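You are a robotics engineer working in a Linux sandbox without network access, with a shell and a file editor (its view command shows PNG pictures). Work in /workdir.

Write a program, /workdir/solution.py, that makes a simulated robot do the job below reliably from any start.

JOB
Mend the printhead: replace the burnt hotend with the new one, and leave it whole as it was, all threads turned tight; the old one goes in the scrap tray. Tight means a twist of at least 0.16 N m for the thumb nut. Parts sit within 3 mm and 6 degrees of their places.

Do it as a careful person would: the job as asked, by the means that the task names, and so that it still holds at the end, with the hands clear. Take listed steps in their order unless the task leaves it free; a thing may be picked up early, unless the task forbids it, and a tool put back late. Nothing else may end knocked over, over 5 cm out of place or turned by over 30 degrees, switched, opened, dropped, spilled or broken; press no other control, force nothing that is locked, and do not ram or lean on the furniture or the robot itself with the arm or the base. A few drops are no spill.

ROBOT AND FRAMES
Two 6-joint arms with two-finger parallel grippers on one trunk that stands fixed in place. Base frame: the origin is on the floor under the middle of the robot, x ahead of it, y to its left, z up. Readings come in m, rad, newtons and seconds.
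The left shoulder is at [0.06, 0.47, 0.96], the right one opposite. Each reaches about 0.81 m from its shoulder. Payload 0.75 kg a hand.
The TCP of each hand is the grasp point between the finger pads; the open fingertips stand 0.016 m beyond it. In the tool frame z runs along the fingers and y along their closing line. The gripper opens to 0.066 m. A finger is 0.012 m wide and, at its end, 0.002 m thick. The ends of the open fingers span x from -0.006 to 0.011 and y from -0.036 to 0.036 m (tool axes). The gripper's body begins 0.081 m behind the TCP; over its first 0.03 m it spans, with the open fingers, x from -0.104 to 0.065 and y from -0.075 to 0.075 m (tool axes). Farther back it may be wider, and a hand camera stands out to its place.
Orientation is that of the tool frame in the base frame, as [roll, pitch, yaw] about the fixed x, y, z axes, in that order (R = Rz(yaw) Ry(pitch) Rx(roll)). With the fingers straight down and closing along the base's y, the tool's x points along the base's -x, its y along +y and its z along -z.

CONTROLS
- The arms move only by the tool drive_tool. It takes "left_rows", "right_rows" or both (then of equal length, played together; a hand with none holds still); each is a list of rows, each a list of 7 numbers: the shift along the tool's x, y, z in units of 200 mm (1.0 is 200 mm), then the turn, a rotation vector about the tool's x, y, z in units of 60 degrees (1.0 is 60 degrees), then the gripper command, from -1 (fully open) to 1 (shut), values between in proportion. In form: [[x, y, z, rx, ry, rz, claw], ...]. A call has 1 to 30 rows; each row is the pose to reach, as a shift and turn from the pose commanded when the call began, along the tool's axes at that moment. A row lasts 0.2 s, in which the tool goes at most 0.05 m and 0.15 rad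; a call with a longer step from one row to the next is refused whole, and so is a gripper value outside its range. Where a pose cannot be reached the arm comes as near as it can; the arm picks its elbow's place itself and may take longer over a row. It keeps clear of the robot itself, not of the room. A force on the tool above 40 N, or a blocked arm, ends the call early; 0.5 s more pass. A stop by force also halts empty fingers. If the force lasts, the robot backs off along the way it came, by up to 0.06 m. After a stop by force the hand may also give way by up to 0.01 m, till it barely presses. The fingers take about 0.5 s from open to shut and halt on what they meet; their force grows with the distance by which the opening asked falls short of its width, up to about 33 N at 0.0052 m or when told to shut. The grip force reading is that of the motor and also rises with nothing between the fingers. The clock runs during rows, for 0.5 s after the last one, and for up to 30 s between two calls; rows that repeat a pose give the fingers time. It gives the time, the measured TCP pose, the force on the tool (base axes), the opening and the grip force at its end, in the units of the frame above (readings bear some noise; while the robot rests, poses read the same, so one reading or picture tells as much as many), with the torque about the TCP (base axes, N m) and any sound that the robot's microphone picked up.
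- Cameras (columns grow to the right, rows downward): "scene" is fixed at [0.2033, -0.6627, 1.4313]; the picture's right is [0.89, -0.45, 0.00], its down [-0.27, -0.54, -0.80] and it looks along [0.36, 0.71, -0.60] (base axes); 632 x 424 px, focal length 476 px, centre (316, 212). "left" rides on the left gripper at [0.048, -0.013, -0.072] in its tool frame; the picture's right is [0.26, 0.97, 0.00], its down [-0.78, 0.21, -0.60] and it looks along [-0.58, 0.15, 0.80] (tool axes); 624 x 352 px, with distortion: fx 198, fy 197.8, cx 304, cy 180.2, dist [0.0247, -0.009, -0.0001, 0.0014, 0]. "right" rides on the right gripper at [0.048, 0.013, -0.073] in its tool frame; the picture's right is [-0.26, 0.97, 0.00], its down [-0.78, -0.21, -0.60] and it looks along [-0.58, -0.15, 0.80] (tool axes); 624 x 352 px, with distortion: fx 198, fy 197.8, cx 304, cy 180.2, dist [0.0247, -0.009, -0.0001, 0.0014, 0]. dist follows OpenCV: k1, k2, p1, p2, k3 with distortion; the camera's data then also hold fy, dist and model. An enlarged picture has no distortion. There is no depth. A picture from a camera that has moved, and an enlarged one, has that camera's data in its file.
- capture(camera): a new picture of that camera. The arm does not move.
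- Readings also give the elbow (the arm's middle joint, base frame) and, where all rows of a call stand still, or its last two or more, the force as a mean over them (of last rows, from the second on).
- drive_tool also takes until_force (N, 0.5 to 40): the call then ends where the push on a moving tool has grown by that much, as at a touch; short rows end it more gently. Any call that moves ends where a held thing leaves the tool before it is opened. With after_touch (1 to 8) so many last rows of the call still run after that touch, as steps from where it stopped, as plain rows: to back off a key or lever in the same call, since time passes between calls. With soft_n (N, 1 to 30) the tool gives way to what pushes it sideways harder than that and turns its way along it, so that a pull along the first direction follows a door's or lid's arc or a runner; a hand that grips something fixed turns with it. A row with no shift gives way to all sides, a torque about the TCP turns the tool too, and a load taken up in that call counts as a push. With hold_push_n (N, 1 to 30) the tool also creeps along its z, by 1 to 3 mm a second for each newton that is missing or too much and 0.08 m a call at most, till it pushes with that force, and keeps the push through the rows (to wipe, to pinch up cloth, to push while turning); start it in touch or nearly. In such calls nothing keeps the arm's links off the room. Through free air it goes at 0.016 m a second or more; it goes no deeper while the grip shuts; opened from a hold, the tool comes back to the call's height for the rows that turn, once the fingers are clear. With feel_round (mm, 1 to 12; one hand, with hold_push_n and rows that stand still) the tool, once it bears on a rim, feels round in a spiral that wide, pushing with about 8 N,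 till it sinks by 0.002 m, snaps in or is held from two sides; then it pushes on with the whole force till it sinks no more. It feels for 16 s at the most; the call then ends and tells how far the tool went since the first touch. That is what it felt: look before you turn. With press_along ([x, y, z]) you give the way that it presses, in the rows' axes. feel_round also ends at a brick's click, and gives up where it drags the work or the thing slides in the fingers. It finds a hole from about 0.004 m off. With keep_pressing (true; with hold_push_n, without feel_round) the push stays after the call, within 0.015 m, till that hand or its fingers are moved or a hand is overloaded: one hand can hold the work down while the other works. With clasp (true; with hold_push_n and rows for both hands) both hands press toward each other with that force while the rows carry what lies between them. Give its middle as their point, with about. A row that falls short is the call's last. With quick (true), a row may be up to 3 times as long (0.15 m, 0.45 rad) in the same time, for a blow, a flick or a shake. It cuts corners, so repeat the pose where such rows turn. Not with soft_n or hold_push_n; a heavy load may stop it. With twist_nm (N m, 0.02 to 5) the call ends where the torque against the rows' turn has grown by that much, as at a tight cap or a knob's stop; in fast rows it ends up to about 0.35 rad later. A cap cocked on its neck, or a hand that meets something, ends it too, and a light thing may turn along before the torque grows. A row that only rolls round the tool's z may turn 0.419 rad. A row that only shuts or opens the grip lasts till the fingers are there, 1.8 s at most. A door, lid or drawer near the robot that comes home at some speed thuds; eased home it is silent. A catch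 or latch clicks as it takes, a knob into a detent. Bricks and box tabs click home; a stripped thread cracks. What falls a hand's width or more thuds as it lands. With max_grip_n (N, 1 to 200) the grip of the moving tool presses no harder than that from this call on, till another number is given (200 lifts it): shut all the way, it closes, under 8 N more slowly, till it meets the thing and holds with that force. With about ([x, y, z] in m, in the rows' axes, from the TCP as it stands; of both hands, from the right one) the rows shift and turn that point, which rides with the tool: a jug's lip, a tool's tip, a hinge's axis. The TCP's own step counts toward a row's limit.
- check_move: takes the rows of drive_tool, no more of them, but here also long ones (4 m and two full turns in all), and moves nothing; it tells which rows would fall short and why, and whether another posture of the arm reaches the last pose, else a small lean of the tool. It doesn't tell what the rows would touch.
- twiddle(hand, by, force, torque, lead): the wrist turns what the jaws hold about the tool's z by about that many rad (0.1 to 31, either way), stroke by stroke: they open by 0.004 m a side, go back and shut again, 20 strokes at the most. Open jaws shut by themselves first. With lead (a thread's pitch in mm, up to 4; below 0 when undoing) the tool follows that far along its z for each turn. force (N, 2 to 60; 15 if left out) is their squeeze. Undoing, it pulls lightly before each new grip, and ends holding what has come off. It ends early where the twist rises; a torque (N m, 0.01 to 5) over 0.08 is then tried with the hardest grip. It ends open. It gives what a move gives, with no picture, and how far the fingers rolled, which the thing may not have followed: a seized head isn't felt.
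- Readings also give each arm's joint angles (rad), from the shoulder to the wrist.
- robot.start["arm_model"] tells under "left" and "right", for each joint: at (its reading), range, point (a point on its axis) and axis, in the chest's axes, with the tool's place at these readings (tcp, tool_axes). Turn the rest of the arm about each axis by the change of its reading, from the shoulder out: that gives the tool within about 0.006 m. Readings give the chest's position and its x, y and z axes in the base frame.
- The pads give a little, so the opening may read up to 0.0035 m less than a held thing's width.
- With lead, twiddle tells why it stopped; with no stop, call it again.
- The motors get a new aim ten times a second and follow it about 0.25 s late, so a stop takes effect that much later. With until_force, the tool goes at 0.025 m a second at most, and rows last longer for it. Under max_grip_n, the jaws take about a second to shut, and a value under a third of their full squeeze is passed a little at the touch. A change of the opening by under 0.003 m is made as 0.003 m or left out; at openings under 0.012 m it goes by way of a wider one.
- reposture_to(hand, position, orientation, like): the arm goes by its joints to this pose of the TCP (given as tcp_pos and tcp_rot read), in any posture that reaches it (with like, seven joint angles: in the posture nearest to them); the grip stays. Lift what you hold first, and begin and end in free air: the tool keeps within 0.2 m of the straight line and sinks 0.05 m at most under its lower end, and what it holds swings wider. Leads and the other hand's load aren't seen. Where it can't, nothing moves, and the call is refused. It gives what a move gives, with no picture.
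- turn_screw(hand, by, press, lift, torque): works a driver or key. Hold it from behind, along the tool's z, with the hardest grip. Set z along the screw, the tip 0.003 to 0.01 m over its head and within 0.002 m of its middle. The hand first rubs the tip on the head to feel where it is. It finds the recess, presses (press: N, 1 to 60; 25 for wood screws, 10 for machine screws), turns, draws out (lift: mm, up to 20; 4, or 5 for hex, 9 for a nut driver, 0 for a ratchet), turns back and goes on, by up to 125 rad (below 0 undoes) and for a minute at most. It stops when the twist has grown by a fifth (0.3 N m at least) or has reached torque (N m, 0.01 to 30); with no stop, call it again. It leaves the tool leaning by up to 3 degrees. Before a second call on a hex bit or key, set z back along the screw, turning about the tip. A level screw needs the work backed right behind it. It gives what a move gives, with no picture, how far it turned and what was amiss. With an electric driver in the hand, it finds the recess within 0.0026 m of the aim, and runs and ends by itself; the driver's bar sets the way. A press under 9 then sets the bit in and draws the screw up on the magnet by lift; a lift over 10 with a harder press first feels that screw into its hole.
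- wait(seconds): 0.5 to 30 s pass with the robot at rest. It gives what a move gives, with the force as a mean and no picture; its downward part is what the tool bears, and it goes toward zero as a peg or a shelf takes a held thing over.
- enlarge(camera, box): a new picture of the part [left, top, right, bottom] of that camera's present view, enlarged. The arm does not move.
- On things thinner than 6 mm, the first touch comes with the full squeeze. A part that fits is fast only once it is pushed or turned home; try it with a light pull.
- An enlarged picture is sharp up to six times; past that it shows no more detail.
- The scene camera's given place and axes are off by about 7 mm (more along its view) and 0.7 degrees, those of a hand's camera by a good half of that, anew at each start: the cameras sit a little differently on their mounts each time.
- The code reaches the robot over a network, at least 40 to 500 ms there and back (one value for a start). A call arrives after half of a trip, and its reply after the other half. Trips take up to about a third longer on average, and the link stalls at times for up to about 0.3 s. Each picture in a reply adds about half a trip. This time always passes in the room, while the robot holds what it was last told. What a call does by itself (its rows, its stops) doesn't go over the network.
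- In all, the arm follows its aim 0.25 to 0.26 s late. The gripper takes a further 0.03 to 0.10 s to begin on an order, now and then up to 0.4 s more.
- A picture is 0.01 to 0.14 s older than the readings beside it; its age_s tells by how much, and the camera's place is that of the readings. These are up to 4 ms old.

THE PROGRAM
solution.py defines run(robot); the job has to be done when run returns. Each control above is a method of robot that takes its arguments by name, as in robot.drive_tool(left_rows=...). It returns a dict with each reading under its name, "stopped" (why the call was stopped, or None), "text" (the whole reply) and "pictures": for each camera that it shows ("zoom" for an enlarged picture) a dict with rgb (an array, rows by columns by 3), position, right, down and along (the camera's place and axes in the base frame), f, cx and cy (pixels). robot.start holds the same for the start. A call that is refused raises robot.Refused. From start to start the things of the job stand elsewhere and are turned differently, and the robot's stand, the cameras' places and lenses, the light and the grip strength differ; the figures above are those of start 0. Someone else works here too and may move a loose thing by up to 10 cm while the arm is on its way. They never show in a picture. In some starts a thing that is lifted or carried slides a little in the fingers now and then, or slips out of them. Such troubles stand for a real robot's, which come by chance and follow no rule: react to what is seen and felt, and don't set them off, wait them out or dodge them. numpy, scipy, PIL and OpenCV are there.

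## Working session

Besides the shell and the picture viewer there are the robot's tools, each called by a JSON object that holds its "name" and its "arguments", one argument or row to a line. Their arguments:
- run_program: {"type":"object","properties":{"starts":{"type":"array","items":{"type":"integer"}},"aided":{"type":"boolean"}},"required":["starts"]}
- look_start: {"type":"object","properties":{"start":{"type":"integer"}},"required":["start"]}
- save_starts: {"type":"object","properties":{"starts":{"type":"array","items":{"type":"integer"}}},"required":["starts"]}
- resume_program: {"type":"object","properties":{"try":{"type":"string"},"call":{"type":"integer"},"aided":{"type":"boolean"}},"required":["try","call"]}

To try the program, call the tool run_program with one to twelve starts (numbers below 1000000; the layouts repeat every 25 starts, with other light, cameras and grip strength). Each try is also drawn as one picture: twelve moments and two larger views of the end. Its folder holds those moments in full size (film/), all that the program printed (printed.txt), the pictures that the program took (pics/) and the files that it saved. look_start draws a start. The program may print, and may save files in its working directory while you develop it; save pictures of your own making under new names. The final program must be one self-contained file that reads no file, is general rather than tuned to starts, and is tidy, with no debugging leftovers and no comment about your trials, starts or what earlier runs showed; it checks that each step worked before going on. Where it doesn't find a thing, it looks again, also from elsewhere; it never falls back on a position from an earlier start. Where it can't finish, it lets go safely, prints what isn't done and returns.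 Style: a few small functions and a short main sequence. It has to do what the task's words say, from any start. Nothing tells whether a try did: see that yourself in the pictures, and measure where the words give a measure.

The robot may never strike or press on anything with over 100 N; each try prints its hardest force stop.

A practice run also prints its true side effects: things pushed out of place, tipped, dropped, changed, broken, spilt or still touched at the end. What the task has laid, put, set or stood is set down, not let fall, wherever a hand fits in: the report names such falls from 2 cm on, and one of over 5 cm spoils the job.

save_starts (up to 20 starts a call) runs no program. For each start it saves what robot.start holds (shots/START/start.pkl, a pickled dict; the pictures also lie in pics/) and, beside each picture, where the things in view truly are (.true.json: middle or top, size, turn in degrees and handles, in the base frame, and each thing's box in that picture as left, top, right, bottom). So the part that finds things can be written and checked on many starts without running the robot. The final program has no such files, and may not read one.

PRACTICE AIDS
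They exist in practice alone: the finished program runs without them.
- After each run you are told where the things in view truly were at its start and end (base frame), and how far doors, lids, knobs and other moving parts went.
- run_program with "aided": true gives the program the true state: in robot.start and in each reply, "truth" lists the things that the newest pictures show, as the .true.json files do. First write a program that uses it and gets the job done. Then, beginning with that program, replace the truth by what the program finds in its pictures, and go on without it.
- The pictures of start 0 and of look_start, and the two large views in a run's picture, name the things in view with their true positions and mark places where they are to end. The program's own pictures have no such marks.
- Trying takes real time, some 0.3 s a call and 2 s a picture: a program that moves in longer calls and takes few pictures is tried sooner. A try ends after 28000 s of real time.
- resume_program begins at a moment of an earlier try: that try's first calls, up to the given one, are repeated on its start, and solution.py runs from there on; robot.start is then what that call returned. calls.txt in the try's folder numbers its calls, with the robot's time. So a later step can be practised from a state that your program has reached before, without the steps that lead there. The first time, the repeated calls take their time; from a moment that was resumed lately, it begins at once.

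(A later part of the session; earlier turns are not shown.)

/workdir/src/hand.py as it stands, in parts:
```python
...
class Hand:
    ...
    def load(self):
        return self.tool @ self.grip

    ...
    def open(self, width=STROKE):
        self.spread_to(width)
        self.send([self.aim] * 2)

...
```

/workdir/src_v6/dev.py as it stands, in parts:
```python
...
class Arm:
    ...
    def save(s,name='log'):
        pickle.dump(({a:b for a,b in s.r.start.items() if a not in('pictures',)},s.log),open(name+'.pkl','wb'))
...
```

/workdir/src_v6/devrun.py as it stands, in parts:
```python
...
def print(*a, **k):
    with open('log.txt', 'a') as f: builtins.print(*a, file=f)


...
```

```bash
cd /workdir && cat src/vis.py src/est.py src/parts.py
```

```text
import contextlib
import functools
import itertools
from dataclasses import dataclass

import cv2
import numpy as np
from scipy.spatial import ConvexHull
from scipy.spatial.distance import cdist
from scipy.spatial.transform import Rotation

MM = 0.001
DEG = np.pi / 180


# ---------------------------------------------------------------- geometry

def pose(p=(0, 0, 0), R=None):
    T = np.eye(4)
    T[:3, 3] = p
    if R is not None:
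        T[:3, :3] = R
    return T


def rot(v):
    return Rotation.from_rotvec(v).as_matrix()


def rotvec(R):
    return Rotation.from_matrix(R).as_rotvec()


def planar(x, y, z, yaw):
    return pose((x, y, z), rot((0, 0, yaw)))


def yaw_of(T):
    return np.arctan2(T[1, 0], T[0, 0])


def inv(T):
    return pose(-T[:3, :3].T @ T[:3, 3], T[:3, :3].T)


def apply(T, X):
    return np.asarray(X) @ T[:3, :3].T + T[:3, 3]


def gap(A, B):
    """Shift and turn, in the outer frame's axes, that take pose A to pose B."""
    return np.r_[B[:3, 3] - A[:3, 3], rotvec(B[:3, :3] @ A[:3, :3].T)]


def moved(T, d):
    return pose(T[:3, 3] + d[:3], rot(d[3:]) @ T[:3, :3])


def raised(T, dz):
    return pose(T[:3, 3] + (0, 0, dz), T[:3, :3])


def norm(v):
    return np.linalg.norm(v, axis=-1)


# ---------------------------------------------------------------- shapes (sizes in mm)

def outline(lx, ly, r, z, at=(0, 0), n=5):
    """Rectangle at height z whose corners are cut by arcs of n points."""
    pts = []
    for k, (sx, sy) in enumerate([(1, 1), (-1, 1), (-1, -1), (1, -1)]):
        for a in (k + np.linspace(0, 1, n)) * np.pi / 2:
            pts.append((at[0] + sx * (lx / 2 - r) + r * np.cos(a), at[1] + sy * (ly / 2 - r) + r * np.sin(a), z))
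    return np.array(pts)


def circle(r, z, at=(0, 0), n=24):
    a = np.arange(n) * 2 * np.pi / n
    return np.c_[at[0] + r * np.cos(a), at[1] + r * np.sin(a), np.full(n, z)]


def slab(lx, ly, r, z0, z1, at=(0, 0), top=0.0, foot=0.0, n=5):
    """Corner points of a rounded block with chamfers at its top and foot."""
    levels = [(z0, foot), (z1, top)] + [(z, 0) for z, c in [(z0 + foot, foot), (z1 - top, top)] if c]
    return np.vstack([outline(lx - 2 * c, ly - 2 * c, max(r - c, 0.05), z, at, n) for z, c in levels])


def rod(r, z0, z1, at=(0, 0), n=24):
    return np.vstack([circle(r, z0, at, n), circle(r, z1, at, n)])


class Model:
    """Convex solids, and loops drawn on upward faces, as points along their edges, which may be rough.

    Shades only hide and touch other things; of a hollow model, nothing else does."""

    def __init__(self, solids, loops=(), shades=(), pitch=1.5, rough=0.0, hollow=False):
        up = np.array([0, 0, 1.0])
        self.rough = rough * MM
        self.solids = [pts * MM for pts in [*solids, *shades]]
        self.planes, edges, base = [], [], 0
        for k, pts in enumerate([*solids, *shades]):
            hull = ConvexHull(pts)
            self.planes.append(np.unique(hull.equations.round(5), axis=0) * [1, 1, 1, MM])
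            normal = hull.equations[:, :3]
            for f, others in enumerate(hull.neighbors if k < len(solids) else ()):
                for j, g in enumerate(others):
                    if g > f and normal[f] @ normal[g] < 0.999:
                        edges.append((*(base + np.delete(hull.simplices[f], j)), normal[f], normal[g], k))
            base += len(pts) * (k < len(solids))
        if hollow:
            del self.solids[:len(solids)], self.planes[:len(solids)]
        for pts in loops:
            edges += [(base + i, base + (i + 1) % len(pts), up, up, -1) for i in range(len(pts))]
            base += len(pts)
        self.corners = np.vstack([*solids, *loops]) * MM
        a, b, n1, n2, owner = map(np.array, zip(*edges))
        span = self.corners[b] - self.corners[a]
        count = np.maximum(1, np.round(norm(span) / (pitch * MM))).astype(int)
        e = np.repeat(np.arange(len(a)), count)
        self.ends = a[e], b[e], np.concatenate([(np.arange(c) + 0.5) / c for c in count])[:, None]
        self.points = self.corners[a[e]] + span[e] * self.ends[2]
        self.size = norm(np.vstack(self.solids)).max()
        self.tangent = (span / norm(span)[:, None])[e]
        self.length = (norm(span) / count)[e] / (pitch * MM)
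        self.n1, self.n2, self.owner = n1[e], n2[e], owner[e]
        self.crease = (np.sum(self.n1 * self.n2, 1) < 0.5) | (self.owner < 0)

    def facing(self, eye):
        """Which edge points make an outline or a sharp crease as seen from eye, and which an outline."""
        ray = eye - self.points
        f1, f2 = np.sum(ray * self.n1, 1) > 0, np.sum(ray * self.n2, 1) > 0
        return (f1 != f2) | (f1 & f2 & self.crease), f1 != f2

    def hides(self, eye, X, grow=-0.1 * MM):
        """Which of the points X lie behind this model as seen from eye."""
        hidden = np.zeros(len(X), bool)
        for planes in self.planes:
            d0 = X @ planes[:, :3].T + planes[:, 3] - grow
            d1 = eye @ planes[:, :3].T + planes[:, 3] - grow
            t = d0 / (d0 - d1 + 1e-12)
            enter = np.where(d0 > 0, np.where(d1 > 0, 9, t), 0).max(1)
            leave = np.where((d1 > 0) & (d0 <= 0), t, 1).min(1)
            hidden |= enter < leave
        return hidden

    def holds(self, X, grow):
        """Whether any of the points X lies within grow of this model."""
        return any(np.any((X @ planes[:, :3].T + planes[:, 3]).max(1) < grow) for planes in self.planes)


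def touching(these, those, margin):
    """Whether two lists of posed models come within margin of each other."""
    for a, A in these:
        for b, B in those:
            T = inv(B) @ A
            if norm(T[:3, 3]) < a.size + b.size + margin and (
                    b.holds(apply(T, a.points[::4]), margin) or a.holds(apply(inv(T), b.points[::4]), margin)):
                return True
    return False


# ---------------------------------------------------------------- pictures

class Picture:
    """An enlarged (distortion-free) picture; poses are given in its camera's frame."""

    def __init__(self, data):
        self.rgb = data['rgb']
        self.f = np.array([data['f'], data.get('fy', data['f'])])
        self.c = np.array([data['cx'], data['cy']]) - 0.5
        self.size = np.array(self.rgb.shape[1::-1])
        self.given = pose(data['position'], Rotation.from_matrix(
            np.c_[data['right'], data['down'], data['along']]).as_matrix())
        self.tone = cv2.GaussianBlur(self.rgb.astype(np.float32), (0, 0), 0.7)

    def project(self, X):
        return X[..., :2] / np.maximum(X[..., 2:], 1e-3) * self.f + self.c

    def ray(self, px):
        px = np.asarray(px, float)
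        return np.concatenate([(px - self.c) / self.f, np.ones(px.shape[:-1] + (1,))], -1)

    def sample(self, image, px):
        px = px.astype(np.float32)
        return cv2.remap(image, px[..., 0], px[..., 1], cv2.INTER_LINEAR, borderMode=cv2.BORDER_REPLICATE)

    def patches(self, colour, others, grow=5):
        """The pixels of each of the patches of a colour that the other things do not cover."""
        light = self.tone.sum(2)
        white = np.median(self.tone[light >= np.percentile(light, 90)], 0)
        ground = cv2.medianBlur(self.rgb, 61).astype(np.float32)
        odd = norm(self.tone - ground) / (norm(ground) + 20)
        mask = colour(*(self.tone / white).transpose(2, 0, 1), odd).astype(np.uint8)
        for model, T, _ in others:
            for solid in model.solids:
                px = np.clip(self.project(apply(T, solid)), -9999, 9999).astype(np.int32)
                cv2.fillConvexPoly(mask, cv2.convexHull(px), 0)
                cv2.polylines(mask, [cv2.convexHull(px)], True, 0, grow)
        mask = cv2.morphologyEx(mask, cv2.MORPH_OPEN, np.ones((2, 2)))
        count, label = cv2.connectedComponents(cv2.dilate(mask, np.ones((grow, grow))))
        return [np.argwhere((label == k) & (mask > 0))[:, ::-1] for k in range(1, count)]

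    def visible(self, model, T, others=()):
        """Indices of the model's edge points that show, and their weights."""
        shown, rim = model.facing(inv(T)[:3, 3])
        i = np.flatnonzero(shown)
        X = apply(T, model.points[i])
        px = self.project(X)
        i = i[(X[:, 2] > 0.02) & np.all((px > 4) & (px < self.size - 5), 1)]
        i = i[(model.owner[i] < 0) | ~model.hides(inv(T)[:3, 3], model.points[i])]
        for other, To, grow in others:
            i = i[~other.hides(inv(To)[:3, 3], apply(inv(To) @ T, model.points[i]), grow)]
        return i, model.length[i] * np.where(rim[i] | (model.owner[i] < 0), 1.0, 0.5)

    def normals(self, X, tangent):
        px = self.project(X)
        t = self.project(X + 1e-4 * tangent) - px
        t /= norm(t)[..., None] + 1e-9
        return px, t[..., ::-1] * [1, -1]

    def edges(self, px, n, reach, grain=1.0):
        """Offsets and strengths of colour edges along the normals n through the pixels px."""
        s = np.arange(-reach - 2, reach + 3)
        line = px[:, None] + s[None, :, None] * n[:, None]
        t = (n[:, ::-1] * [1, -1])[:, None]
        profile = sum(self.sample(self.tone, line + k * grain * t) for k in (-1.5, 0, 1.5)) / 3
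        g = norm(profile[:, 2:] - profile[:, :-2])
        left, mid, right = g[:, :-2], g[:, 1:-1], g[:, 2:]
        contrast = mid / (profile[:, 2:-2].mean(2) + 30)
        peak = (mid > left) & (mid >= right) & (contrast > 0.05)
        offset = s[2:-2] + 0.5 * (left - right) / np.minimum(left - 2 * mid + right, -1e-6)
        return np.where(peak, offset, 1e3), np.where(peak, contrast / (contrast + 0.25), 0)

    def showing(self, group, T, others):
        """Visible edge points, their tangents and weights, of models posed within a group."""
        out = []
        for k, (model, A) in enumerate(group):
            mates = [(m, T @ B, -0.1 * MM) for j, (m, B) in enumerate(group) if j != k]
            i, w = self.visible(model, T @ A, mates + list(others))
            out.append((apply(A, model.points[i]), model.tangent[i] @ A[:3, :3].T, w))
        return [np.concatenate(x) for x in zip(*out)]

    def fit(self, group, T, prior, cov, others, blur=4.0):
        """Draw a group's edges onto the picture's, from pose T. Gives pose, covariance and matched share."""
        pull = np.linalg.inv(cov)
        grain = max(1, group[0][0].rough * self.f[0] / T[2, 3])
        for k, width in enumerate(np.maximum(grain, np.r_[np.geomspace(blur, 1, 7), 1, 1])):
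            if k % 3 == 0:
                P, tangent, w = self.showing(group, T, others)
            if w.sum() < 15:
                return T, cov, 0.0
            X = apply(T, P)
            px, n = self.normals(X, tangent @ T[:3, :3].T)
            offsets, strength = self.edges(px, n, int(2.5 * width) + 1, grain)
            score = strength * np.exp(-0.5 * (offsets / width) ** 2)
            best = np.arange(len(X)), score.argmax(1)
            g = np.c_[n * self.f, -np.sum(n * (px - self.c), 1)] / X[:, 2:]
            J = np.c_[g, np.cross(X - T[:3, 3], g)]
            W = w * score[best] / (2 * width) ** 2
            info = J.T @ (J * W[:, None]) + pull
            T = moved(T, np.linalg.solve(info, J.T @ (W * offsets[best]) + pull @ gap(T, prior)))
        return T, np.linalg.inv(info), float(w @ (score[best] > 0.1) / w.sum())

    def edge_maps(self):
        """Nearness to an edge, for each of eight directions."""
        gx, gy = (cv2.Sobel(self.tone, -1, *d) / 4 for d in [(1, 0), (0, 1)])
        level = self.tone.mean(2) + 30
        maps = []
        for a in np.arange(8) * np.pi / 8:
            along = norm(gx * np.cos(a) + gy * np.sin(a)) - norm(gy * np.cos(a) - gx * np.sin(a))
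            c = np.maximum(along / level - 0.03, 0).astype(np.float32)
            maps.append(cv2.GaussianBlur(cv2.dilate(c / (c + 0.15), np.ones((3, 3))), (0, 0), 1.5))
        return np.array(maps)

    def search(self, group, prior, cov, others, tries=6000, keep=4):
        """The likeliest poses among many drawn about the prior, with their scores."""
        P, tangent, w = self.showing(group, prior, others)
        if w.sum() < 15:
            return []
        rng = np.random.default_rng(0)
        i = rng.choice(len(P), 160, p=w / w.sum())
        root = np.linalg.cholesky(cov)
        z = rng.normal(size=(tries, 6))
        for spread in (0.3, 0.12, 0):
            d = z @ root.T
            R = (rot(d[:, 3:]) @ prior[:3, :3]).transpose(0, 2, 1)
            px, n = self.normals(P[i] @ R + (prior[:3, 3] + d[:, :3])[:, None], tangent[i] @ R)
            u, v = np.clip(np.round(px), 0, self.size - 1).astype(int).transpose(2, 0, 1)
            way = np.round(np.arctan2(n[..., 1], n[..., 0]) * 8 / np.pi).astype(int) % 8
            score = self.edge_maps[way, v, u].mean(1)
            top = np.argsort(-score)[:40]
            if spread:
                z = np.repeat(z[top], tries // 120, 0)
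                z += spread * rng.normal(size=z.shape)
        picks = []
        for k in np.argsort(-score)[:300]:
            if len(picks) < keep and all(norm(z[k] - z[j]) > 0.6 for j in picks):
                picks.append(k)
        return [(score[k], moved(prior, d[k])) for k in picks]

    def likenesses(self, model, px, turns, depth):
        """For each of the turns, the place at which the model best covers these pixels, and the misfit."""
        ways, rays = circle(1, 0, n=16)[:, :2], self.ray(px)
        hull = model.corners[ConvexHull(model.corners).vertices]
        X = (hull - hull.mean(0)) @ turns.transpose(0, 2, 1) + rays.mean(0) * depth
        own = ((X[..., :2] / X[..., 2:] - rays.mean(0)[:2]) @ ways.T).max(1)
        seen = (rays[:, :2] @ ways.T).max(0)
        a, b = (extent - extent @ ways @ ways.T / 8 for extent in (own, seen))
        scale = (a @ b / norm(a) ** 2)[:, None]
        middles = np.c_[(seen - scale * own) @ ways / 8, np.ones(len(turns))] * depth / scale
        return middles - turns @ hull.mean(0), norm(a * scale - b) / norm(b)

    def locate(self, group, prior, cov, others=(), sure=0.88, start=None):
        """Fit a group near its prior pose, searching wider if that does not match well."""
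        best = self.fit(group, prior if start is None else start, prior, cov, others)
        if best[2] < sure:
            for _, T in self.search(group, prior, cov, others):
                best = max(best, self.fit(group, T, prior, cov, others, 3.0), key=lambda f: f[2])
        return best


# ---------------------------------------------------------------- where things are

def spread(shift, turn):
    """Covariance of a pose from standard deviations in mm and degrees, one value or three of each."""
    return np.diag(np.r_[np.ones(3) * shift * MM, np.ones(3) * turn * DEG] ** 2)


def both(R):
    return np.kron(np.eye(2), R)


def lever(r):
    """Carries a small shift and turn over to a point r away."""
    L = np.eye(6)
    L[:3, 3:] = np.cross(r, np.eye(3))
    return L


class Belief:
    """One Kalman filter over the arms' joint errors, the camera mounts and the poses of things."""

    def __init__(self):
        self.value, self.slot, self.cov = {}, {}, np.zeros((0, 0))

    def __getitem__(self, key):
        return self.value[key]

    def set(self, key, value, cov):
        if key not in self.slot:
            self.slot[key] = slice(len(self.cov), len(self.cov) + 6)
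            self.cov = np.pad(self.cov, (0, 6))
        self.value[key] = value
        self.fade(key, np.zeros(6), cov)

    def fade(self, key, keep, cov):
        s = self.slot[key]
        self.cov[s] *= keep[:, None]
        self.cov[:, s] *= keep
        self.cov[s, s] += cov

    def loosen(self, key, cov):
        self.fade(key, np.ones(6), cov)

    def link(self, effects):
        """Sensitivity matrix and covariance of a pose that depends on the given entries."""
        A = np.zeros((6, len(self.cov)))
        for key, effect in effects.items():
            A[:, self.slot[key]] = effect
        return A, A @ self.cov @ A.T + spread(0.02, 0.01)

    def learn(self, effects, change, after):
        A, before = self.link(effects)
        K = self.cov @ A.T @ np.linalg.inv(before)
        self.cov -= K @ (before - after) @ K.T
        self.cov = (self.cov + self.cov.T) / 2
        for key, s in self.slot.items():
            v, d = self.value[key], K[s] @ change
            self.value[key] = moved(v, d) if v.ndim == 2 else v + d


class Chain:
    """Kinematics of one arm."""

    def __init__(self, model, chest):
        i = [k for k, (low, high) in enumerate(model['range']) if high > low]
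        self.index = i
        self.q0, self.limits = np.array(model['at'])[i], np.array(model['range'])[i]
        self.point = np.array(model['point'])[i] + chest
        self.axis = np.array(model['axis'])[i] / norm(np.array(model['axis'])[i])[:, None]
        self.tool = pose(np.add(model['tcp'], chest), Rotation.from_matrix(np.transpose(model['tool_axes'])).as_matrix())

    def forward(self, q):
        """Tool pose and Jacobian."""
        M, points, axes = np.eye(4), [], []
        for p, a, R in zip(self.point, self.axis, rot(self.axis * (q - self.q0)[:, None])):
            points.append(apply(M, p))
            axes.append(M[:3, :3] @ a)
            M = M @ pose(p - R @ p, R)
        T = M @ self.tool
        return T, np.c_[np.cross(axes, T[:3, 3] - points), axes].T

    def inverse(self, T, q):
        """Joints near q that give pose T, or None."""
        for _ in range(40):
            F, J = self.forward(q)
            e = gap(F, T)
            if norm(e) < 1e-6:
                return q
            step = np.linalg.solve(J.T @ J + 1e-6 * np.eye(6), J.T @ e)
            q = q + step * min(1, 0.4 / np.abs(step).max())
        return None


# ---------------------------------------------------------------- the things of the job

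BENCH = 0.74                                    # height of the bench top
MAT_TOP = BENCH + 8 * MM
STUDS = [(20, 20), (-20, -20)]                  # on the stand, mm; x runs from the duct to the extruder
HOLES = STUDS + [(20, -20), (-20, 20)]
TIP = 16 * MM                                   # the fingertips stand this far beyond the TCP
PAD = 3 * MM                                    # and their middle this far along the tool's x
PITCH, THREAD = 0.8 * MM, 4.8 * MM              # of the studs; a nut is free this far over its seat
SWING = 2.8                                     # on a nut, the wrist rolls from this angle to its opposite
TWIST = 0.27                                    # N m read at the wrist, friction included, for a tight nut
RAKE = 30 * MM                                  # how far a thing is dragged at a time
HOOK = 58 * MM                                  # the opening with which the stand is dragged
HANDOVER = np.array([0.46, 0.06])               # both hands reach the bench about here
ANY_WAY = rot(np.outer(np.arange(0, 360, 20) * DEG, (0, 0, 1)))


def finger(side):
    blade = [(x, side * y, z) for z, xs, ys in [(16, (-1.85, 8.1), (0, 1.65)), (-39, (-21.55, 18.9), (5.4, 26.15))]
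             for x in xs for y in ys]
    model = Model([np.array(blade)], shades=[slab(56, 26, 1, -66, -33, (0, side * 18), n=2)])
    model.crease[:] = False
    model.length *= model.points[:, 2] > -0.024
    return model


def plate(width, height, *loops):
    holes = [circle(2.75, height, at, 12) for at in HOLES]
    return Model([slab(width, width, 5.1, 0, height)], holes + [circle(r, z, n=40) for r, z in loops])


def bracket(u, v):
    """The two walls, each with a lead-in, of one corner of the hotend's cradle."""
    section = [(0, 20), (3.1, 20), (0, 30), (1.1, 32), (3.1, 32)]
    return [np.array([(u * a, v * (12.4 + d), z) for a in (9, 17.5) for d, z in section]),
            np.array([(u * (14.4 + d), v * b, z) for b in (8.5, 12.4) for d, z in section])]


def lying(solid):
    """Lays a solid of the hotend along its axis."""
    return solid[:, [2, 0, 1]] + (0, 0, 12)


FINGERS = {side: finger(side) for side in (1, -1)}
STAND = Model(
    [slab(159.8, 99.9, 8.1, 4.5, 18, (10, 0), top=4), slab(135.5, 67.3, 4.7, 18, 20, (12, 0)),
     slab(42, 42, 5.2, 20, 46.2, (53, 0), n=2)]
    + [slab(41.7, 12.6, 3.5, 46.2, 56.2, (53, v), top=2, n=3) for v in (14.5, -14.5)]
    + [rod(r, z0, z1, at, 12) for at in STUDS for r, z0, z1 in [(4.8, 20, 44), (2.5, 44, 84)]]
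    + [rod(3, 20, 26.8, (-39, v), 12) for v in (19.75, -19.75)]
    + [wall for u in (1, -1) for v in (1, -1) for wall in bracket(u, v)],
    [circle(3.2, 56.2, (53 + u, v), 10) for u in (16.1, -16.1) for v in (16.1, -16.1)])
NUT = Model([rod(12, 3, 13), rod(6, 0, 3, n=16)], [circle(2.75, 13, n=12)], pitch=1.0, rough=0.45)
GUARD = plate(54, 8, (21.9, 8))
FAN = plate(49.9, 15, (8.9, 14.2))
CLAMP = plate(53.9, 8, (10.45, 8))
DUCT = Model([slab(17.7, 51.9, 2.6, 24.1, 31, top=2.1, n=3)]
             + [slab(18, 12.5, 0.05, 0, 23.5, (0, v), n=2) for v in (19.65, -19.65)])
HOTEND = Model(
    [lying(slab(23.4, 23.4, 0.05, u - 0.95, u + 0.95, n=2)) for u in np.arange(-3, 4) * 4.33]
    + [lying(rod(r, u0, u1, n=16)) for r, u0, u1 in [(7, 14, 17), (5, 17, 22), (7, 22, 26), (2.6, -20, -14)]]
    + [lying(slab(19.8, 20, 1.1, -30.9, -20, n=2))], shades=[lying(rod(4, -40, 14, n=8))])
TRAY = Model([slab(106, 96, 9.6, 3, 30)], [outline(100, 90, 6.6, 30)], hollow=True,
             shades=[slab(*size, 1, 0, 30, side * np.array(at), n=2)
                     for side in (1, -1) for size, at in [((3, 96), (51.5, 0)), ((106, 3), (0, 46.5))]])
HEAP = Model([slab(80, 60, 1, 20, 88, (-10, 0), n=2)])          # where the parts lie on the stand
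PALM = Model([slab(170, 150, 20, -130, -81, (-20, 0), n=3), slab(34, 60, 5, -100, -60, (48, 0), n=2)], pitch=2.5)

COLOURS = {                                     # from a pixel's share of white, and how it stands out
    'red': lambda r, g, b, odd: (r > 2.8 * g) & (r > 2.4 * b) & (r > 0.15),
    'orange': lambda r, g, b, odd: (r > 1.8 * b) & (g > 1.2 * b) & (r > 0.25) & (g < 0.65 * r),
    'yellow': lambda r, g, b, odd: (r > 1.8 * b) & (g > 1.2 * b) & (r > 0.25) & (g > 0.65 * r),
    'teal': lambda r, g, b, odd: (g > 1.9 * r) & (g > 0.87 * b) & (g > 0.15),
    'blue': lambda r, g, b, odd: (b > 1.45 * r) & (b > 1.15 * g) & (b > 0.2),
    'dull': lambda r, g, b, odd: (odd > 0.2) & (b < 1.45 * r) & (r < 1.8 * b) & (r < 0.6),
    'shiny': lambda r, g, b, odd: (cv2.medianBlur(np.uint8(odd > 0.17), 7) > 0) & (r < 1.8 * b),
}


@dataclass(eq=False)
class Thing:
    name: str
    model: Model
    colour: str                 # of the patch by which it is spotted
    patch: tuple                # middle of that patch, mm
    turns: int = 1              # how many times it looks the same in a full turn; 0 if round
    seat: tuple = None          # its place on the stand, mm
    width: float = 0            # between the fingers, mm
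    hold: tuple = None          # where the fingertips go, mm
    rise: float = 0             # height over the bench, mm, at which its foot is free of the stand's guides
    tumble: float = 0           # up to this tilt, in degrees, it can be told how it lies
    on_stand: np.ndarray = None     # its pose on the stand while it is there
    known: bool = False         # whether its pose on the bench is known

    @property
    def home(self):
        return pose(np.array(self.seat) * MM)

    @property
    def height(self):
        return self.model.corners[:, 2].max()

    @property
    def radius(self):
        return norm(self.model.corners[:, :2]).max()

    def alike(self, T, last):
        """Of the poses that look like T, the nearest to the last one; if round, the one with x uppermost."""
        count = self.turns or 72
        poses = [T @ planar(0, 0, 0, 2 * np.pi * k / count) for k in range(count)]
        return max(poses, key=lambda A: np.sum(A[:3, :3] * last[:3, :3]) if self.turns else A[2, 0])
```

```bash
cd /workdir && sed -n 305,340p src/hand.py; sed -n 1,30p src/bench.py; cat tmp/lg.py; cat tmp/odd.sh; cat src/devrun.py | head -120
```

```text
            arm = -to_camera @ lever(T[:3, 3] - F[:3, 3]) @ J
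            effects.update({key: to_camera, self.offset: arm, self.wander: arm})
        return effects

    def calibrate(self):
        """Find where the camera sits on the hand, from the outline of the fingertips."""
        picture = self.photo(apply(self.tool, [(8, 40, 16), (8, -40, 16), (-10, 0, -10)] * np.array(MM)), 22)
        effects, prior = self.effects(self.tool), inv(self.belief[self.mount])
        T, cov, match = picture.locate(self.fingers(), prior, self.belief.link(effects)[1], sure=0.97)
        if match > 0.8:
            self.belief.learn(effects, gap(prior, T), cov)
        return match > 0.8

    def check_load(self):
        """Measure how the held thing sits in the fingers."""
        if not self.grips(self.held):
            raise Trouble(f'the {self.held.name} has slipped out')
        model = self.held.model
        picture = self.photo(apply(self.load, model.corners), 18)
        R = both(self.belief[self.mount][:3, :3].T)
        fits = []
        for shift, turn in [((1.5, 0.4, 1), (0.7, 2, 0.7)), ((5, 1, 4), (2, 10, 2)), ((5, 3, 4), (10, 12, 12))]:
            cov = R @ spread(np.array(shift), np.array(turn)) @ R.T
            T, _, match = picture.locate([(model, pose())], self.held_at, cov, self.in_front(load=False))
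            fits.append((match - 0.07 * len(fits), match, T))
            if match > 0.85:
                break
        _, match, T = max(fits, key=lambda fit: fit[0])
        if match > 0.7:
            self.held_at = T


# ---------------------------------------------------------------- what stands on the bench

class Mat:
    """The outline of the blue mat, as far as pictures have shown it."""

    def __init__(self):
        self.rim = np.zeros((0, 2), np.float32)

    def add(self, hand, picture, others):
        blue = max(picture.patches(COLOURS['blue'], others), key=len, default=[])
        if len(blue) > 1500:
            points = hand.on_plane(picture, blue, MAT_TOP)[:, :2]
            points = points[norm(points - hand.camera[:2, 3]) < 0.3] / MM
            if len(points) > 1500:
                self.rim = cv2.convexHull(np.vstack([self.rim, points]).astype(np.float32))[:, 0]

    def depth(self, p):
        """How far inside the mat a place is; below 0 if outside."""
        return cv2.pointPolygonTest(self.rim, (p[0] / MM, p[1] / MM), True) * MM if len(self.rim) else -1

    def level(self, p):
        return MAT_TOP if self.depth(p) > 0 else BENCH


class Bench:
    """The things of the job, and how the hands' cameras find and follow them."""

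    LIMITS = np.array([(0.39, -0.55), (0.76, 0.62)])
import pickle,sys,glob,numpy as np
L=pickle.load(open(glob.glob(f'/workdir/runs/{sys.argv[1]}')[0]+'/log.pkl','rb')); a,b=map(int,sys.argv[2:4]); key=sys.argv[4] if len(sys.argv)>4 else None
for n,name,k,r in L:
    if a<=n<=b and name=='drive_tool':
        s='left' if 'left_rows' in k else 'right'
        tr=[(t.get('centre'),t['yaw']) for t in r.get('truth') or [] if key and key in t['name']]
        print(n,len(k[s+'_rows']),round(k[s+'_rows'][-1][6],1),np.round(np.array(r[s+'_tcp_pos'])*1e3,1),'j6',r[s+'_joint angles'][6],'op',r[s+'_opening'],r[s+'_grip_force'],'F',r[s+'_wrist_force'],(r['stopped'] or '')[:50],*tr)
for d in /workdir/runs/$1*; do echo "-- ${d##*/} dips $(grep -c '^  dip' $d/log.txt) jig $(grep -c '^  jiggle' $d/log.txt)"; awk '/^===/{step=$0} /Trying again|  # |> rake|wring False/{ if ($0 !~ /torque grew|snap|click|pop/ && $0 !~ /Trying again: stopped/) print "   " step " | " substr($0,1,110)}' $d/log.txt; done


import os, pickle, sys, time, traceback
np.set_printoptions(precision=2, suppress=True, linewidth=200)
FITS = []
import builtins
def print(*a, **k):
    with open('log.txt', 'a') as f: builtins.print(*a, file=f)


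class Spy:
    def __init__(s, robot, n=0):
        s.r, s.n, s.start, s.Refused, s.truth, s.log = robot, n, robot.start, robot.Refused, robot.start.get('truth'), []

    time = 0

    def __getattr__(s, name):
        if name.startswith('__'): raise AttributeError(name)
        def call(**k):
            s.n += 1
            r = getattr(s.r, name)(**k)
            s.truth = r.get('truth') or s.truth; s.time = r.get('time') or s.time
            for p in r.get('pictures', {}).values(): p['call'] = s.n
            s.log.append((s.n, name, k, {a: b for a, b in r.items() if a != 'pictures'}))
            if name != 'enlarge': s.last = r
            odd = [l for l in r['text'].split('\n') if not l.startswith(('time', 'left_', 'right_', 'chest', 'left joints', 'right joints', 'pictures', 'truth'))]
            odd = [l for l in odd if not l.startswith('stops so far')]
            if name != 'enlarge' and odd: print('  #', s.n, odd)
            return r
        return call


_pi = Picture.__init__
def _init(self, data):
    _pi(self, data); self.call = data.get('call', 0); self.data = {k: v for k, v in data.items() if k != 'rgb'}
Picture.__init__ = _init
NAMES = {id(v): k for k, v in list(globals().items()) if isinstance(v, Model)}
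NAMES.update({id(v): f'F{k}' for k, v in FINGERS.items()})
_loc = Picture.locate
def _locate(self, group, prior, cov, others=(), **k):
    T, c, m = _loc(self, group, prior, cov, others, **k)
    FITS.append(dict(call=self.call, data=self.data, group=[(NAMES[id(a)], A) for a, A in group], prior=prior, cov=cov, T=T, post=c, match=m,
                     others=[(NAMES[id(a)], A, g) for a, A, g in others]))
    return T, c, m
Picture.locate = _locate


def dump(spy):
    pickle.dump(FITS, open('fits.pkl', 'wb')); pickle.dump(spy.log, open('log.pkl', 'wb'))


class Pk(pickle.Pickler):
    def persistent_id(s, o):
        if isinstance(o, Model): return NAMES[id(o)]
        if isinstance(o, Spy): return 'spy'
        if isinstance(o, type) and o.__module__ == __name__: return o.__name__
        return None


def checkpoint(state, spy, tag):
    with open(f'state_{tag}.pkl', 'wb') as f: Pk(f).dump((spy.n, state))
    print(f'== checkpoint {tag} call {spy.n} time {spy.time} cpu {time.process_time():.0f}', time.strftime('%T'))


def restore(path, spy):
    class Up(pickle.Unpickler):
        def persistent_load(s, k):
            return spy if k == 'spy' else FINGERS[int(k[1:])] if k in ('F1', 'F-1') else globals()[k]
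    spy.n, state = Up(open(path, 'rb')).load()
    return state


def err(hand, T):
    d = gap(T, hand.tool)
    return np.r_[d[:3] * 1000, d[3:] / DEG]


def run(robot):
    spy = Spy(robot)
    try: main(spy)
    except Exception as e:
        print(traceback.format_exc()); builtins.print('CRASH', spy.n, repr(e))
    finally: dump(spy)


def truth(robot, name):
    return [t for t in robot.truth or [] if name.split()[-1] in t['name'] and (name.split()[-1] not in ('fan', 'hotend') or t['name'].endswith(name))]


def report(robot, bench, thing):
    T = bench.where(thing)
    c = apply(T, (0.01 * (thing is bench.stand), 0, thing.height / 2))
    ts = sorted(truth(robot, thing.name), key=lambda t: norm(np.array(t.get('centre', t.get('top'))) - c))
    print('   ', thing.name, 'at', c * 1000, round(yaw_of(T) / DEG, 1), '| true', *[(t.get('centre', t.get('top')), t['yaw'], t.get('tilt')) for t in ts[:1]])


_match = Bench.match
def _m(self, hand, picture, thing, start=None):
    ok = _match(self, hand, picture, thing, start); f = FITS[-1]
    d = gap(f['prior'], f['T']); R = hand.camera[:3, :3]
    print(f"  match {hand.robot.n} {thing.name} {f['match']:.2f}", R @ d[:3] * 1000, R @ d[3:] / DEG, f'f={picture.f[0]:.0f}')
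    return ok
Bench.match = _m
_cl = Hand.check_load
def _c(self):
    g = self.grip; ok = _cl(self); d = gap(g, self.grip)
    print(f"  load {self.robot.n} {self.held.name} {max(f['match'] for f in FITS[-3:] if f['call'] == self.robot.n):.2f}", d[:3] * 1000, d[3:] / DEG, 'open', self.opening)
    return ok
Hand.check_load = _c
_sv = Bench.survey
def _s(self, hand, thing):
    spots = _sv(self, hand, thing); print('  survey', hand.robot.n, thing.name, [(p * 1000).round() for p in spots]); return spots
Bench.survey = _s
SHOTS = []


def shoot(hand, points, tag):
    pic = hand.photo(points)
    SHOTS.append(dict(tag=tag, call=pic.call, data=pic.data, camera=hand.camera, tool=hand.tool, opening=hand.opening, mount=hand.belief[hand.mount], truth=hand.robot.truth))
    pickle.dump(SHOTS, open('shots.pkl', 'wb'))
```

```bash
cd /workdir && ls runs/040_start27 runs/040_start27/pics | head -40; sed -n 100,118p runs/040_start27/calls.txt | cut -c1-400; grep -n "checkpoint\|Trying" runs/040_start27/log.txt
```

```text
runs/040_start27:
calls.txt
film
film.png
fits.pkl
log.pkl
log.txt
moves.txt
pics
printed.txt
solution.py
state_1.pkl
state_10.pkl
state_11.pkl
state_12.pkl
state_13.pkl
state_14.pkl
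state_15.pkl
state_16.pkl
state_2.pkl
state_3.pkl
state_4.pkl
state_5.pkl
state_6.pkl
state_7.pkl
state_8.pkl
state_9.pkl

runs/040_start27/pics:
000_left.json
000_left.png
000_right.json
000_right.png
000_scene.json
000_scene.png
003_zoom.json
003_zoom.png
005_zoom.json
005_zoom.png
006_zoom.json
100 245.2 s drive_tool
101 245.3 s enlarge
102 247.1 s drive_tool
103 248.8 s drive_tool
104 250.6 s drive_tool
105 251.9 s drive_tool
106 254.1 s drive_tool
107 254.2 s enlarge
108 254.5 s enlarge
109 258.3 s drive_tool
110 259.3 s drive_tool
111 260.4 s drive_tool
112 262.7 s drive_tool
113 262.8 s enlarge
114 265.9 s drive_tool
115 267.7 s drive_tool
116 268.8 s drive_tool
117 269.8 s drive_tool
118 275.6 s drive_tool
16:== checkpoint 1 call 24 time 49.6 cpu 14 03:10:51
28:== checkpoint 2 call 59 time 147.1 cpu 15 03:12:58
40:== checkpoint 3 call 97 time 240.1 cpu 16 03:15:48
51:Trying again: stopped in row 14 (left hand): the force on the tool passed its limit at 40 N (the readings are from after the stop); the commanded pose is now the measured one.
56:Trying again: something lies where the fan guard was to go.
61:== checkpoint 4 call 123 time 281.3 cpu 18 03:16:30
72:== checkpoint 5 call 143 time 312.2 cpu 20 03:17:00
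83:== checkpoint 6 call 161 time 339.4 cpu 21 03:17:23
95:== checkpoint 7 call 179 time 367.0 cpu 22 03:17:45
106:== checkpoint 8 call 196 time 394.2 cpu 23 03:18:09
121:== checkpoint 9 call 225 time 454.9 cpu 30 03:19:04
155:== checkpoint 10 call 290 time 572.4 cpu 38 03:20:40
179:== checkpoint 11 call 323 time 623.7 cpu 42 03:21:29
199:== checkpoint 12 call 350 time 666.2 cpu 43 03:22:05
218:== checkpoint 13 call 374 time 699.2 cpu 43 03:22:34
238:== checkpoint 14 call 407 time 749.9 cpu 44 03:23:29
266:== checkpoint 15 call 492 time 913.7 cpu 47 03:27:45
294:== checkpoint 16 call 576 time 1074.5 cpu 49 03:31:13
```

```bash
cd /workdir && sed -n 1,62p runs/040_start27/log.txt | cut -c1-220; python3 - <<'E'
import pickle,numpy as np
L=pickle.load(open('/workdir/runs/040_start27/log.pkl','rb'))
for n,name,k,r in L:
    if n in (106,109,112,114):
        print(n)
        if n==109:
            for row in k['left_rows']: print(np.round(row,3))
        for t in r.get('truth') or []: print('   ',t['name'],t.get('centre',t.get('top')),t['yaw'],t.get('tilt'))
E
```

```text
=== 0 get_ready
  survey 4 scrap tray [array([ 658., -341.,  766.])]
  match 5 scrap tray 0.99 [-0.03 -0.13  9.77] [-0.91  0.04  0.01] f=554
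  recognise 5 scrap tray [ 658. -341.  766.] True 0 [(None, None), ([0.65, -0.33, 0.763], 0)]
  match 7 scrap tray 0.97 [ 0.58  0.77 -2.56] [0.28 0.15 0.06] f=404
  match 9 scrap tray 1.00 [ 2.58 -5.2  -1.6 ] [-0.08  0.09 -0.6 ] f=434
  survey 14 stand [array([508., 373., 796.]), array([534., 376., 796.])]
  match 15 stand 0.98 [-0.01  0.02  1.22] [1.2  0.52 0.  ] f=314
  recognise 15 stand [534. 376. 796.] True 0 [([0.516, 0.411, 0.782], 0)]
  match 17 stand 0.96 [-1.07 -0.78  0.35] [-0.08  0.19 -0.01] f=398
  match 19 stand 0.99 [-1.15  0.79 -0.01] [-0.11  0.05  0.06] f=419
  survey 22 new hotend [array([ 377., -145.,  756.]), array([663.,  40., 764.]), array([393., -55., 756.]), array([453.,  64., 764.]), array([678., 136., 756.]), array([655.,  51., 764.])]
  recognise 23 new hotend [453.  64. 764.] False False [([0.657, 0.052, 0.76], 90)]
  match 24 new hotend 0.90 [ 0.5  -0.41 -1.04] [ 0.1   0.07 -0.15] f=898
  recognise 24 new hotend [655.  51. 764.] True 0 [([0.657, 0.052, 0.76], 90)]
== checkpoint 1 call 24 time 49.6 cpu 14 03:10:51
=== 1 take_off thumb nut
> pick_up call 24 t=49.6 left thumb nut
  match 26 stand 0.97 [-1.04  0.76  0.02] [ 0.01  0.01 -0.06] f=298
  match 28 stand 0.97 [-0.25 -0.14 -0.04] [-0.04 -0.02 -0.04] f=283
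> undo call 29 t=65.7 left thumb nut
  match 52 stand 0.94 [-0.55 -0.46 -0.04] [-0.15  0.11 -0.12] f=331
  load 53 thumb nut 0.99 [-0.92 -0.06 -0.16] [-0.04  0.43  0.  ] open 0.022
> set_down call 53 t=136.0 left
  load 55 thumb nut 1.00 [-0.16  0.    0.15] [0.03 0.01 0.  ] open 0.022
  match 59 thumb nut 1.00 [0.14 0.43 0.04] [ 0.   -0.01  0.05] f=892
    thumb nut at [451.13 520.71 746.5 ] -83.8 | true ([0.446, 0.523, 0.746], -69.0, 0)
== checkpoint 2 call 59 time 147.1 cpu 15 03:12:58
=== 2 take_off thumb nut
> pick_up call 59 t=147.1 left thumb nut
  match 61 stand 0.97 [-0.29  0.47  0.69] [-0.02  0.01  0.12] f=392
  match 63 stand 0.95 [-0.12  0.22  0.14] [0.02 0.   0.01] f=368
> undo call 67 t=159.2 left thumb nut
  match 90 stand 0.97 [-0.3  -0.38  0.35] [ 0.02 -0.01 -0.16] f=416
  load 91 thumb nut 0.99 [-1.24 -0.04  0.41] [ 0.03  0.96 -0.  ] open 0.0223
> set_down call 91 t=229.7 left
  load 93 thumb nut 1.00 [-0.14  0.05  0.03] [0.06 0.02 0.  ] open 0.0223
  match 97 thumb nut 0.99 [-0.11 -0.01 -0.36] [ 0.02  0.05 -0.02] f=898
    thumb nut at [433.07 322.07 746.5 ] -83.7 | true ([0.429, 0.325, 0.746], -92.0, 0)
== checkpoint 3 call 97 time 240.1 cpu 16 03:15:48
=== 3 take_off fan guard
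> pick_up call 97 t=240.1 left fan guard
  match 99 stand 0.94 [0.37 0.85 0.47] [ 0.01 -0.09  0.03] f=346
  match 101 stand 0.94 [ 0.07 -0.23  0.03] [ 0.   -0.02 -0.01] f=320
  match 107 stand 0.89 [0.13 0.21 0.36] [ 0.01 -0.05  0.08] f=348
  load 108 fan guard 0.98 [-0.13  0.02 -0.11] [-0.09  0.07 -0.09] open 0.0533
> set_down call 108 t=254.1 left
  # 109 ['stopped in row 14 (left hand): the force on the tool passed its limit at 40 N (the readings are from after the stop); the commanded pose is now the measured one']
> recover call 109 t=258.3 left
> recover call 109 t=258.3 right
Trying again: stopped in row 14 (left hand): the force on the tool passed its limit at 40 N (the readings are from after the stop); the commanded pose is now the measured one.
> set_down call 111 t=260.4 left
  load 113 fan guard 1.00 [-0.04 -0.    0.08] [-0.07 -0.13  0.02] open 0.0533
> recover call 115 t=267.7 left
> recover call 115 t=267.7 right
Trying again: something lies where the fan guard was to go.
> set_down call 117 t=269.8 left
  load 119 fan guard 1.00 [-0.01 -0.   -0.02] [ 0.02 -0.05  0.01] open 0.0533
  match 123 fan guard 0.99 [-0.44 -0.55 -0.71] [ 0.04  0.08 -0.24] f=526
    fan guard at [510.36 281.03 744.  ] -83.7 | true ([0.507, 0.284, 0.744], -83.0, 0)
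== checkpoint 4 call 123 time 281.3 cpu 18 03:16:30
=== 4 take_off fan
106
    print head stand [0.516, 0.411, 0.782] -83.0 0
    new hotend [0.657, 0.052, 0.76] 91.0 90
    clamp plate [0.514, 0.421, 0.788] -83.0 0
    heat sink fan [0.514, 0.421, 0.799] -83.0 0
    fan guard [0.513, 0.422, 0.836] -83.0 0
    air duct [0.51, 0.46, 0.776] -83.0 0
    thumb nut [0.446, 0.523, 0.746] -69.0 0
    thumb nut [0.429, 0.325, 0.746] -92.0 0
    burnt hotend [0.514, 0.428, 0.772] 69.0 90
    scrap tray [0.65, -0.33, 0.752] -91.0 None
    scrap tray [0.65, -0.33, 0.763] -91.0 0
    print head board [0.584, -0.134, 0.744] -91.0 0
    print head leaflet [0.862, -0.15, 0.873] -90.0 0
109
[-0.001 -0.009 -0.038  0.018  0.006 -0.001  1.   ]
[-0.001 -0.009 -0.047  0.018  0.006 -0.001  1.   ]
[-0.102 -0.018 -0.036  0.015  0.002  0.001  1.   ]
[-0.192 -0.021  0.038 -0.017 -0.003  0.001  1.   ]
[-0.281 -0.035  0.04  -0.018 -0.003  0.001  1.   ]
[-0.371 -0.049  0.042 -0.018 -0.003  0.     1.   ]
[-0.461 -0.063  0.044 -0.019 -0.004  0.     1.   ]
[-0.55  -0.077  0.045 -0.02  -0.004 -0.     1.   ]
[-0.64  -0.092  0.047 -0.021 -0.004 -0.001  1.   ]
[-0.637 -0.083  0.151 -0.023 -0.003  0.001  1.   ]
[-0.634 -0.082  0.246 -0.023 -0.002  0.002  1.   ]
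[-0.632 -0.08   0.341 -0.023 -0.002  0.002  1.   ]
[-0.63  -0.079  0.435 -0.023 -0.001  0.003  1.   ]
[-0.63  -0.079  0.435 -0.023 -0.001  0.003  1.   ]
[-0.63  -0.079  0.435 -0.023 -0.001  0.003  1.   ]
[-0.622 -0.101  0.389 -0.004 -0.     0.001  1.   ]
    print head stand [0.516, 0.411, 0.782] -83.0 0
    new hotend [0.657, 0.052, 0.76] 91.0 90
    clamp plate [0.514, 0.421, 0.788] -83.0 0
    heat sink fan [0.514, 0.421, 0.799] -83.0 0
    fan guard [0.526, 0.532, 0.78] -85.0 0
    air duct [0.51, 0.46, 0.776] -83.0 0
    thumb nut [0.446, 0.523, 0.746] -69.0 0
    thumb nut [0.429, 0.325, 0.746] -92.0 0
    burnt hotend [0.514, 0.428, 0.772] 69.0 90
    scrap tray [0.65, -0.33, 0.752] -91.0 None
    scrap tray [0.65, -0.33, 0.763] -91.0 0
    print head board [0.584, -0.134, 0.744] -91.0 0
    print head leaflet [0.862, -0.15, 0.873] -90.0 0
    drop off tray [0.958, 0.47, 0.77] -90.0 0
112
    print head stand [0.516, 0.411, 0.782] -83.0 0
    new hotend [0.657, 0.052, 0.76] 91.0 90
    clamp plate [0.514, 0.421, 0.788] -83.0 0
    heat sink fan [0.514, 0.421, 0.799] -83.0 0
    fan guard [0.532, 0.533, 0.777] -85.0 2
    air duct [0.51, 0.46, 0.776] -83.0 0
    thumb nut [0.446, 0.523, 0.746] -69.0 0
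    thumb nut [0.429, 0.325, 0.746] -92.0 0
    burnt hotend [0.514, 0.428, 0.772] 69.0 90
    scrap tray [0.65, -0.33, 0.752] -91.0 None
    scrap tray [0.65, -0.33, 0.763] -91.0 0
    print head board [0.584, -0.134, 0.744] -91.0 0
    print head leaflet [0.862, -0.15, 0.873] -90.0 0
    drop off tray [0.958, 0.47, 0.77] -90.0 0
114
    print head stand [0.516, 0.411, 0.782] -83.0 0
    new hotend [0.657, 0.052, 0.76] 91.0 90
    clamp plate [0.514, 0.421, 0.788] -83.0 0
    heat sink fan [0.514, 0.421, 0.799] -83.0 0
    fan guard [0.532, 0.533, 0.758] -85.0 2
    air duct [0.51, 0.46, 0.776] -83.0 0
    thumb nut [0.446, 0.523, 0.746] -69.0 0
    thumb nut [0.429, 0.325, 0.746] -92.0 0
    scrap tray [0.65, -0.33, 0.752] -91.0 None
    scrap tray [0.65, -0.33, 0.763] -91.0 0
    print head board [0.584, -0.134, 0.744] -91.0 0
    print head leaflet [0.862, -0.15, 0.873] -90.0 0
    drop off tray [0.958, 0.47, 0.77] -90.0 0
```

View /workdir/runs/040_start27/pics/113_zoom.png

```text
The path /workdir/runs/040_start27/pics/113_zoom.png does not exist. Please provide a valid path.
```

```bash
cd /workdir && ls runs/040_start27/pics | grep png | tr '\n' ' ' | cut -c1-900; ls runs/040_start27/film; python3 - <<'E'
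import pickle,numpy as np
L=pickle.load(open('/workdir/runs/040_start27/log.pkl','rb'))
for n,name,k,r in L:
    if n in (106,109,112,114,115): print(n, r['left_joint angles'], r['left_elbow'], r['left_wrist_force'], r['left_wrist_torque'], r['left_tcp_rot'])
E
cat runs/040_start27/printed.txt
```

```text
000_left.png 000_right.png 000_scene.png 003_zoom.png 005_zoom.png 006_zoom.png 009_zoom.png 012_zoom.png 016_zoom.png 018_zoom.png 019_zoom.png 022_zoom.png 025_zoom.png 029_zoom.png 030_zoom.png 031_zoom.png 034_zoom.png 036_zoom.png 069_zoom.png 070_zoom.png 073_zoom.png 077_zoom.png 080_zoom.png 082_zoom.png 116_zoom.png 117_zoom.png 119_zoom.png 124_zoom.png 126_zoom.png 128_zoom.png 135_zoom.png 136_zoom.png 141_zoom.png 148_zoom.png 152_zoom.png 155_zoom.png 157_zoom.png 167_zoom.png 168_zoom.png 170_zoom.png 174_zoom.png 176_zoom.png 179_zoom.png 186_zoom.png 187_zoom.png 189_zoom.png 194_zoom.png 196_zoom.png 198_zoom.png 206_zoom.png 207_zoom.png 209_zoom.png 213_zoom.png 215_zoom.png 217_zoom.png 224_zoom.png 225_zoom.png 227_zoom.png 232_zoom.png 235_zoom.png 236_zoom.png 238_zoom.png 240_zoom.png 251_zoom.png 253_zoom.png 256_zoom.png 260_zoom.png 262_zoom.png 265_zoom.png 2
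00_0s.png
01_42s.png
02_90s.png
03_123s.png
04_180s.png
05_254s.png
06_356s.png
07_491s.png
08_673s.png
09_788s.png
10_924s.png
11_1081s.png
106 [0.105, 0.496, 0.0, 1.581, -0.016, 1.079, 1.782] [0.2539, 0.4491, 1.1949] [2.4, -0.8, -1.0] [0.06, 0.03, 0.0] [3.131, 0.018, -1.472]
109 [-0.131, 0.639, 0.0, 1.539, -0.017, 0.977, 1.515] [0.285, 0.5002, 1.165] [-4.0, -0.7, -2.3] [-0.01, -0.24, 0.02] [3.126, 0.014, -1.504]
112 [-0.131, 0.637, 0.0, 1.559, -0.019, 0.92, 1.513] [0.284, 0.5, 1.166] [2.6, -14.0, 6.3] [2.82, 0.0, 0.14] [-3.116, 0.018, -1.506]
114 [-0.133, 0.679, 0.0, 1.555, -0.014, 0.888, 1.517] [0.2929, 0.5009, 1.156] [-1.6, -15.2, 5.1] [2.36, -0.19, 0.16] [-3.122, 0.012, -1.499]
115 [-0.131, 0.627, 0.0, 1.548, -0.016, 0.929, 1.522] [0.2818, 0.4989, 1.1681] [-0.4, -1.7, -1.8] [0.34, -0.25, 0.05] [-3.105, 0.016, -1.497]
DONE 578 1081.2
```

View /workdir/runs/040_start27/film.png

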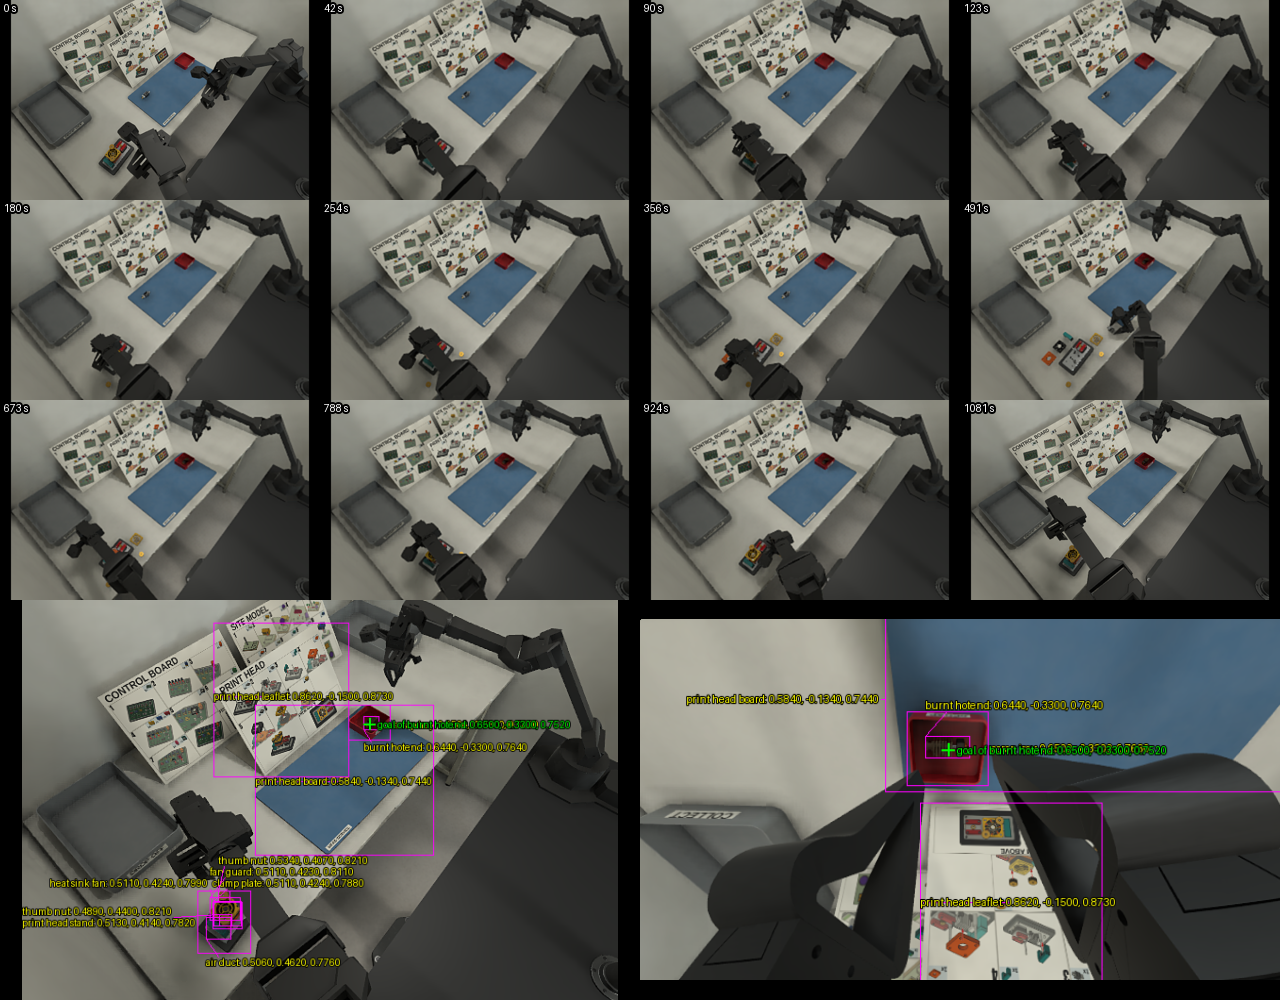

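```bash
cd /workdir && python3 - <<'E'
from PIL import Image
import json
a=Image.open('runs/040_start27/pics/000_scene.png').resize((1264,848),Image.LANCZOS); a.save('tmp/a.png')
print(json.load(open('runs/040_start27/pics/000_scene.json')))
print(Image.open('runs/040_start27/film/05_254s.png').size)
E
ls shots | tr '\n' ' '
```

```text
{'position': [0.1637, 0.4821, 1.6723], 'right': [-0.7495, -0.662, 0.0], 'down': [-0.5515, 0.6243, -0.5533], 'along': [0.3663, -0.4146, -0.833], 'f': 389.8, 'cx': 316.0, 'cy': 212.0, 'age_s': 0.093}
(640, 400)
0 1 10 11 12 13 14 15 16 17 18 19 2 20 21 22 23 24 3 4 5 6 7 8 9 
```

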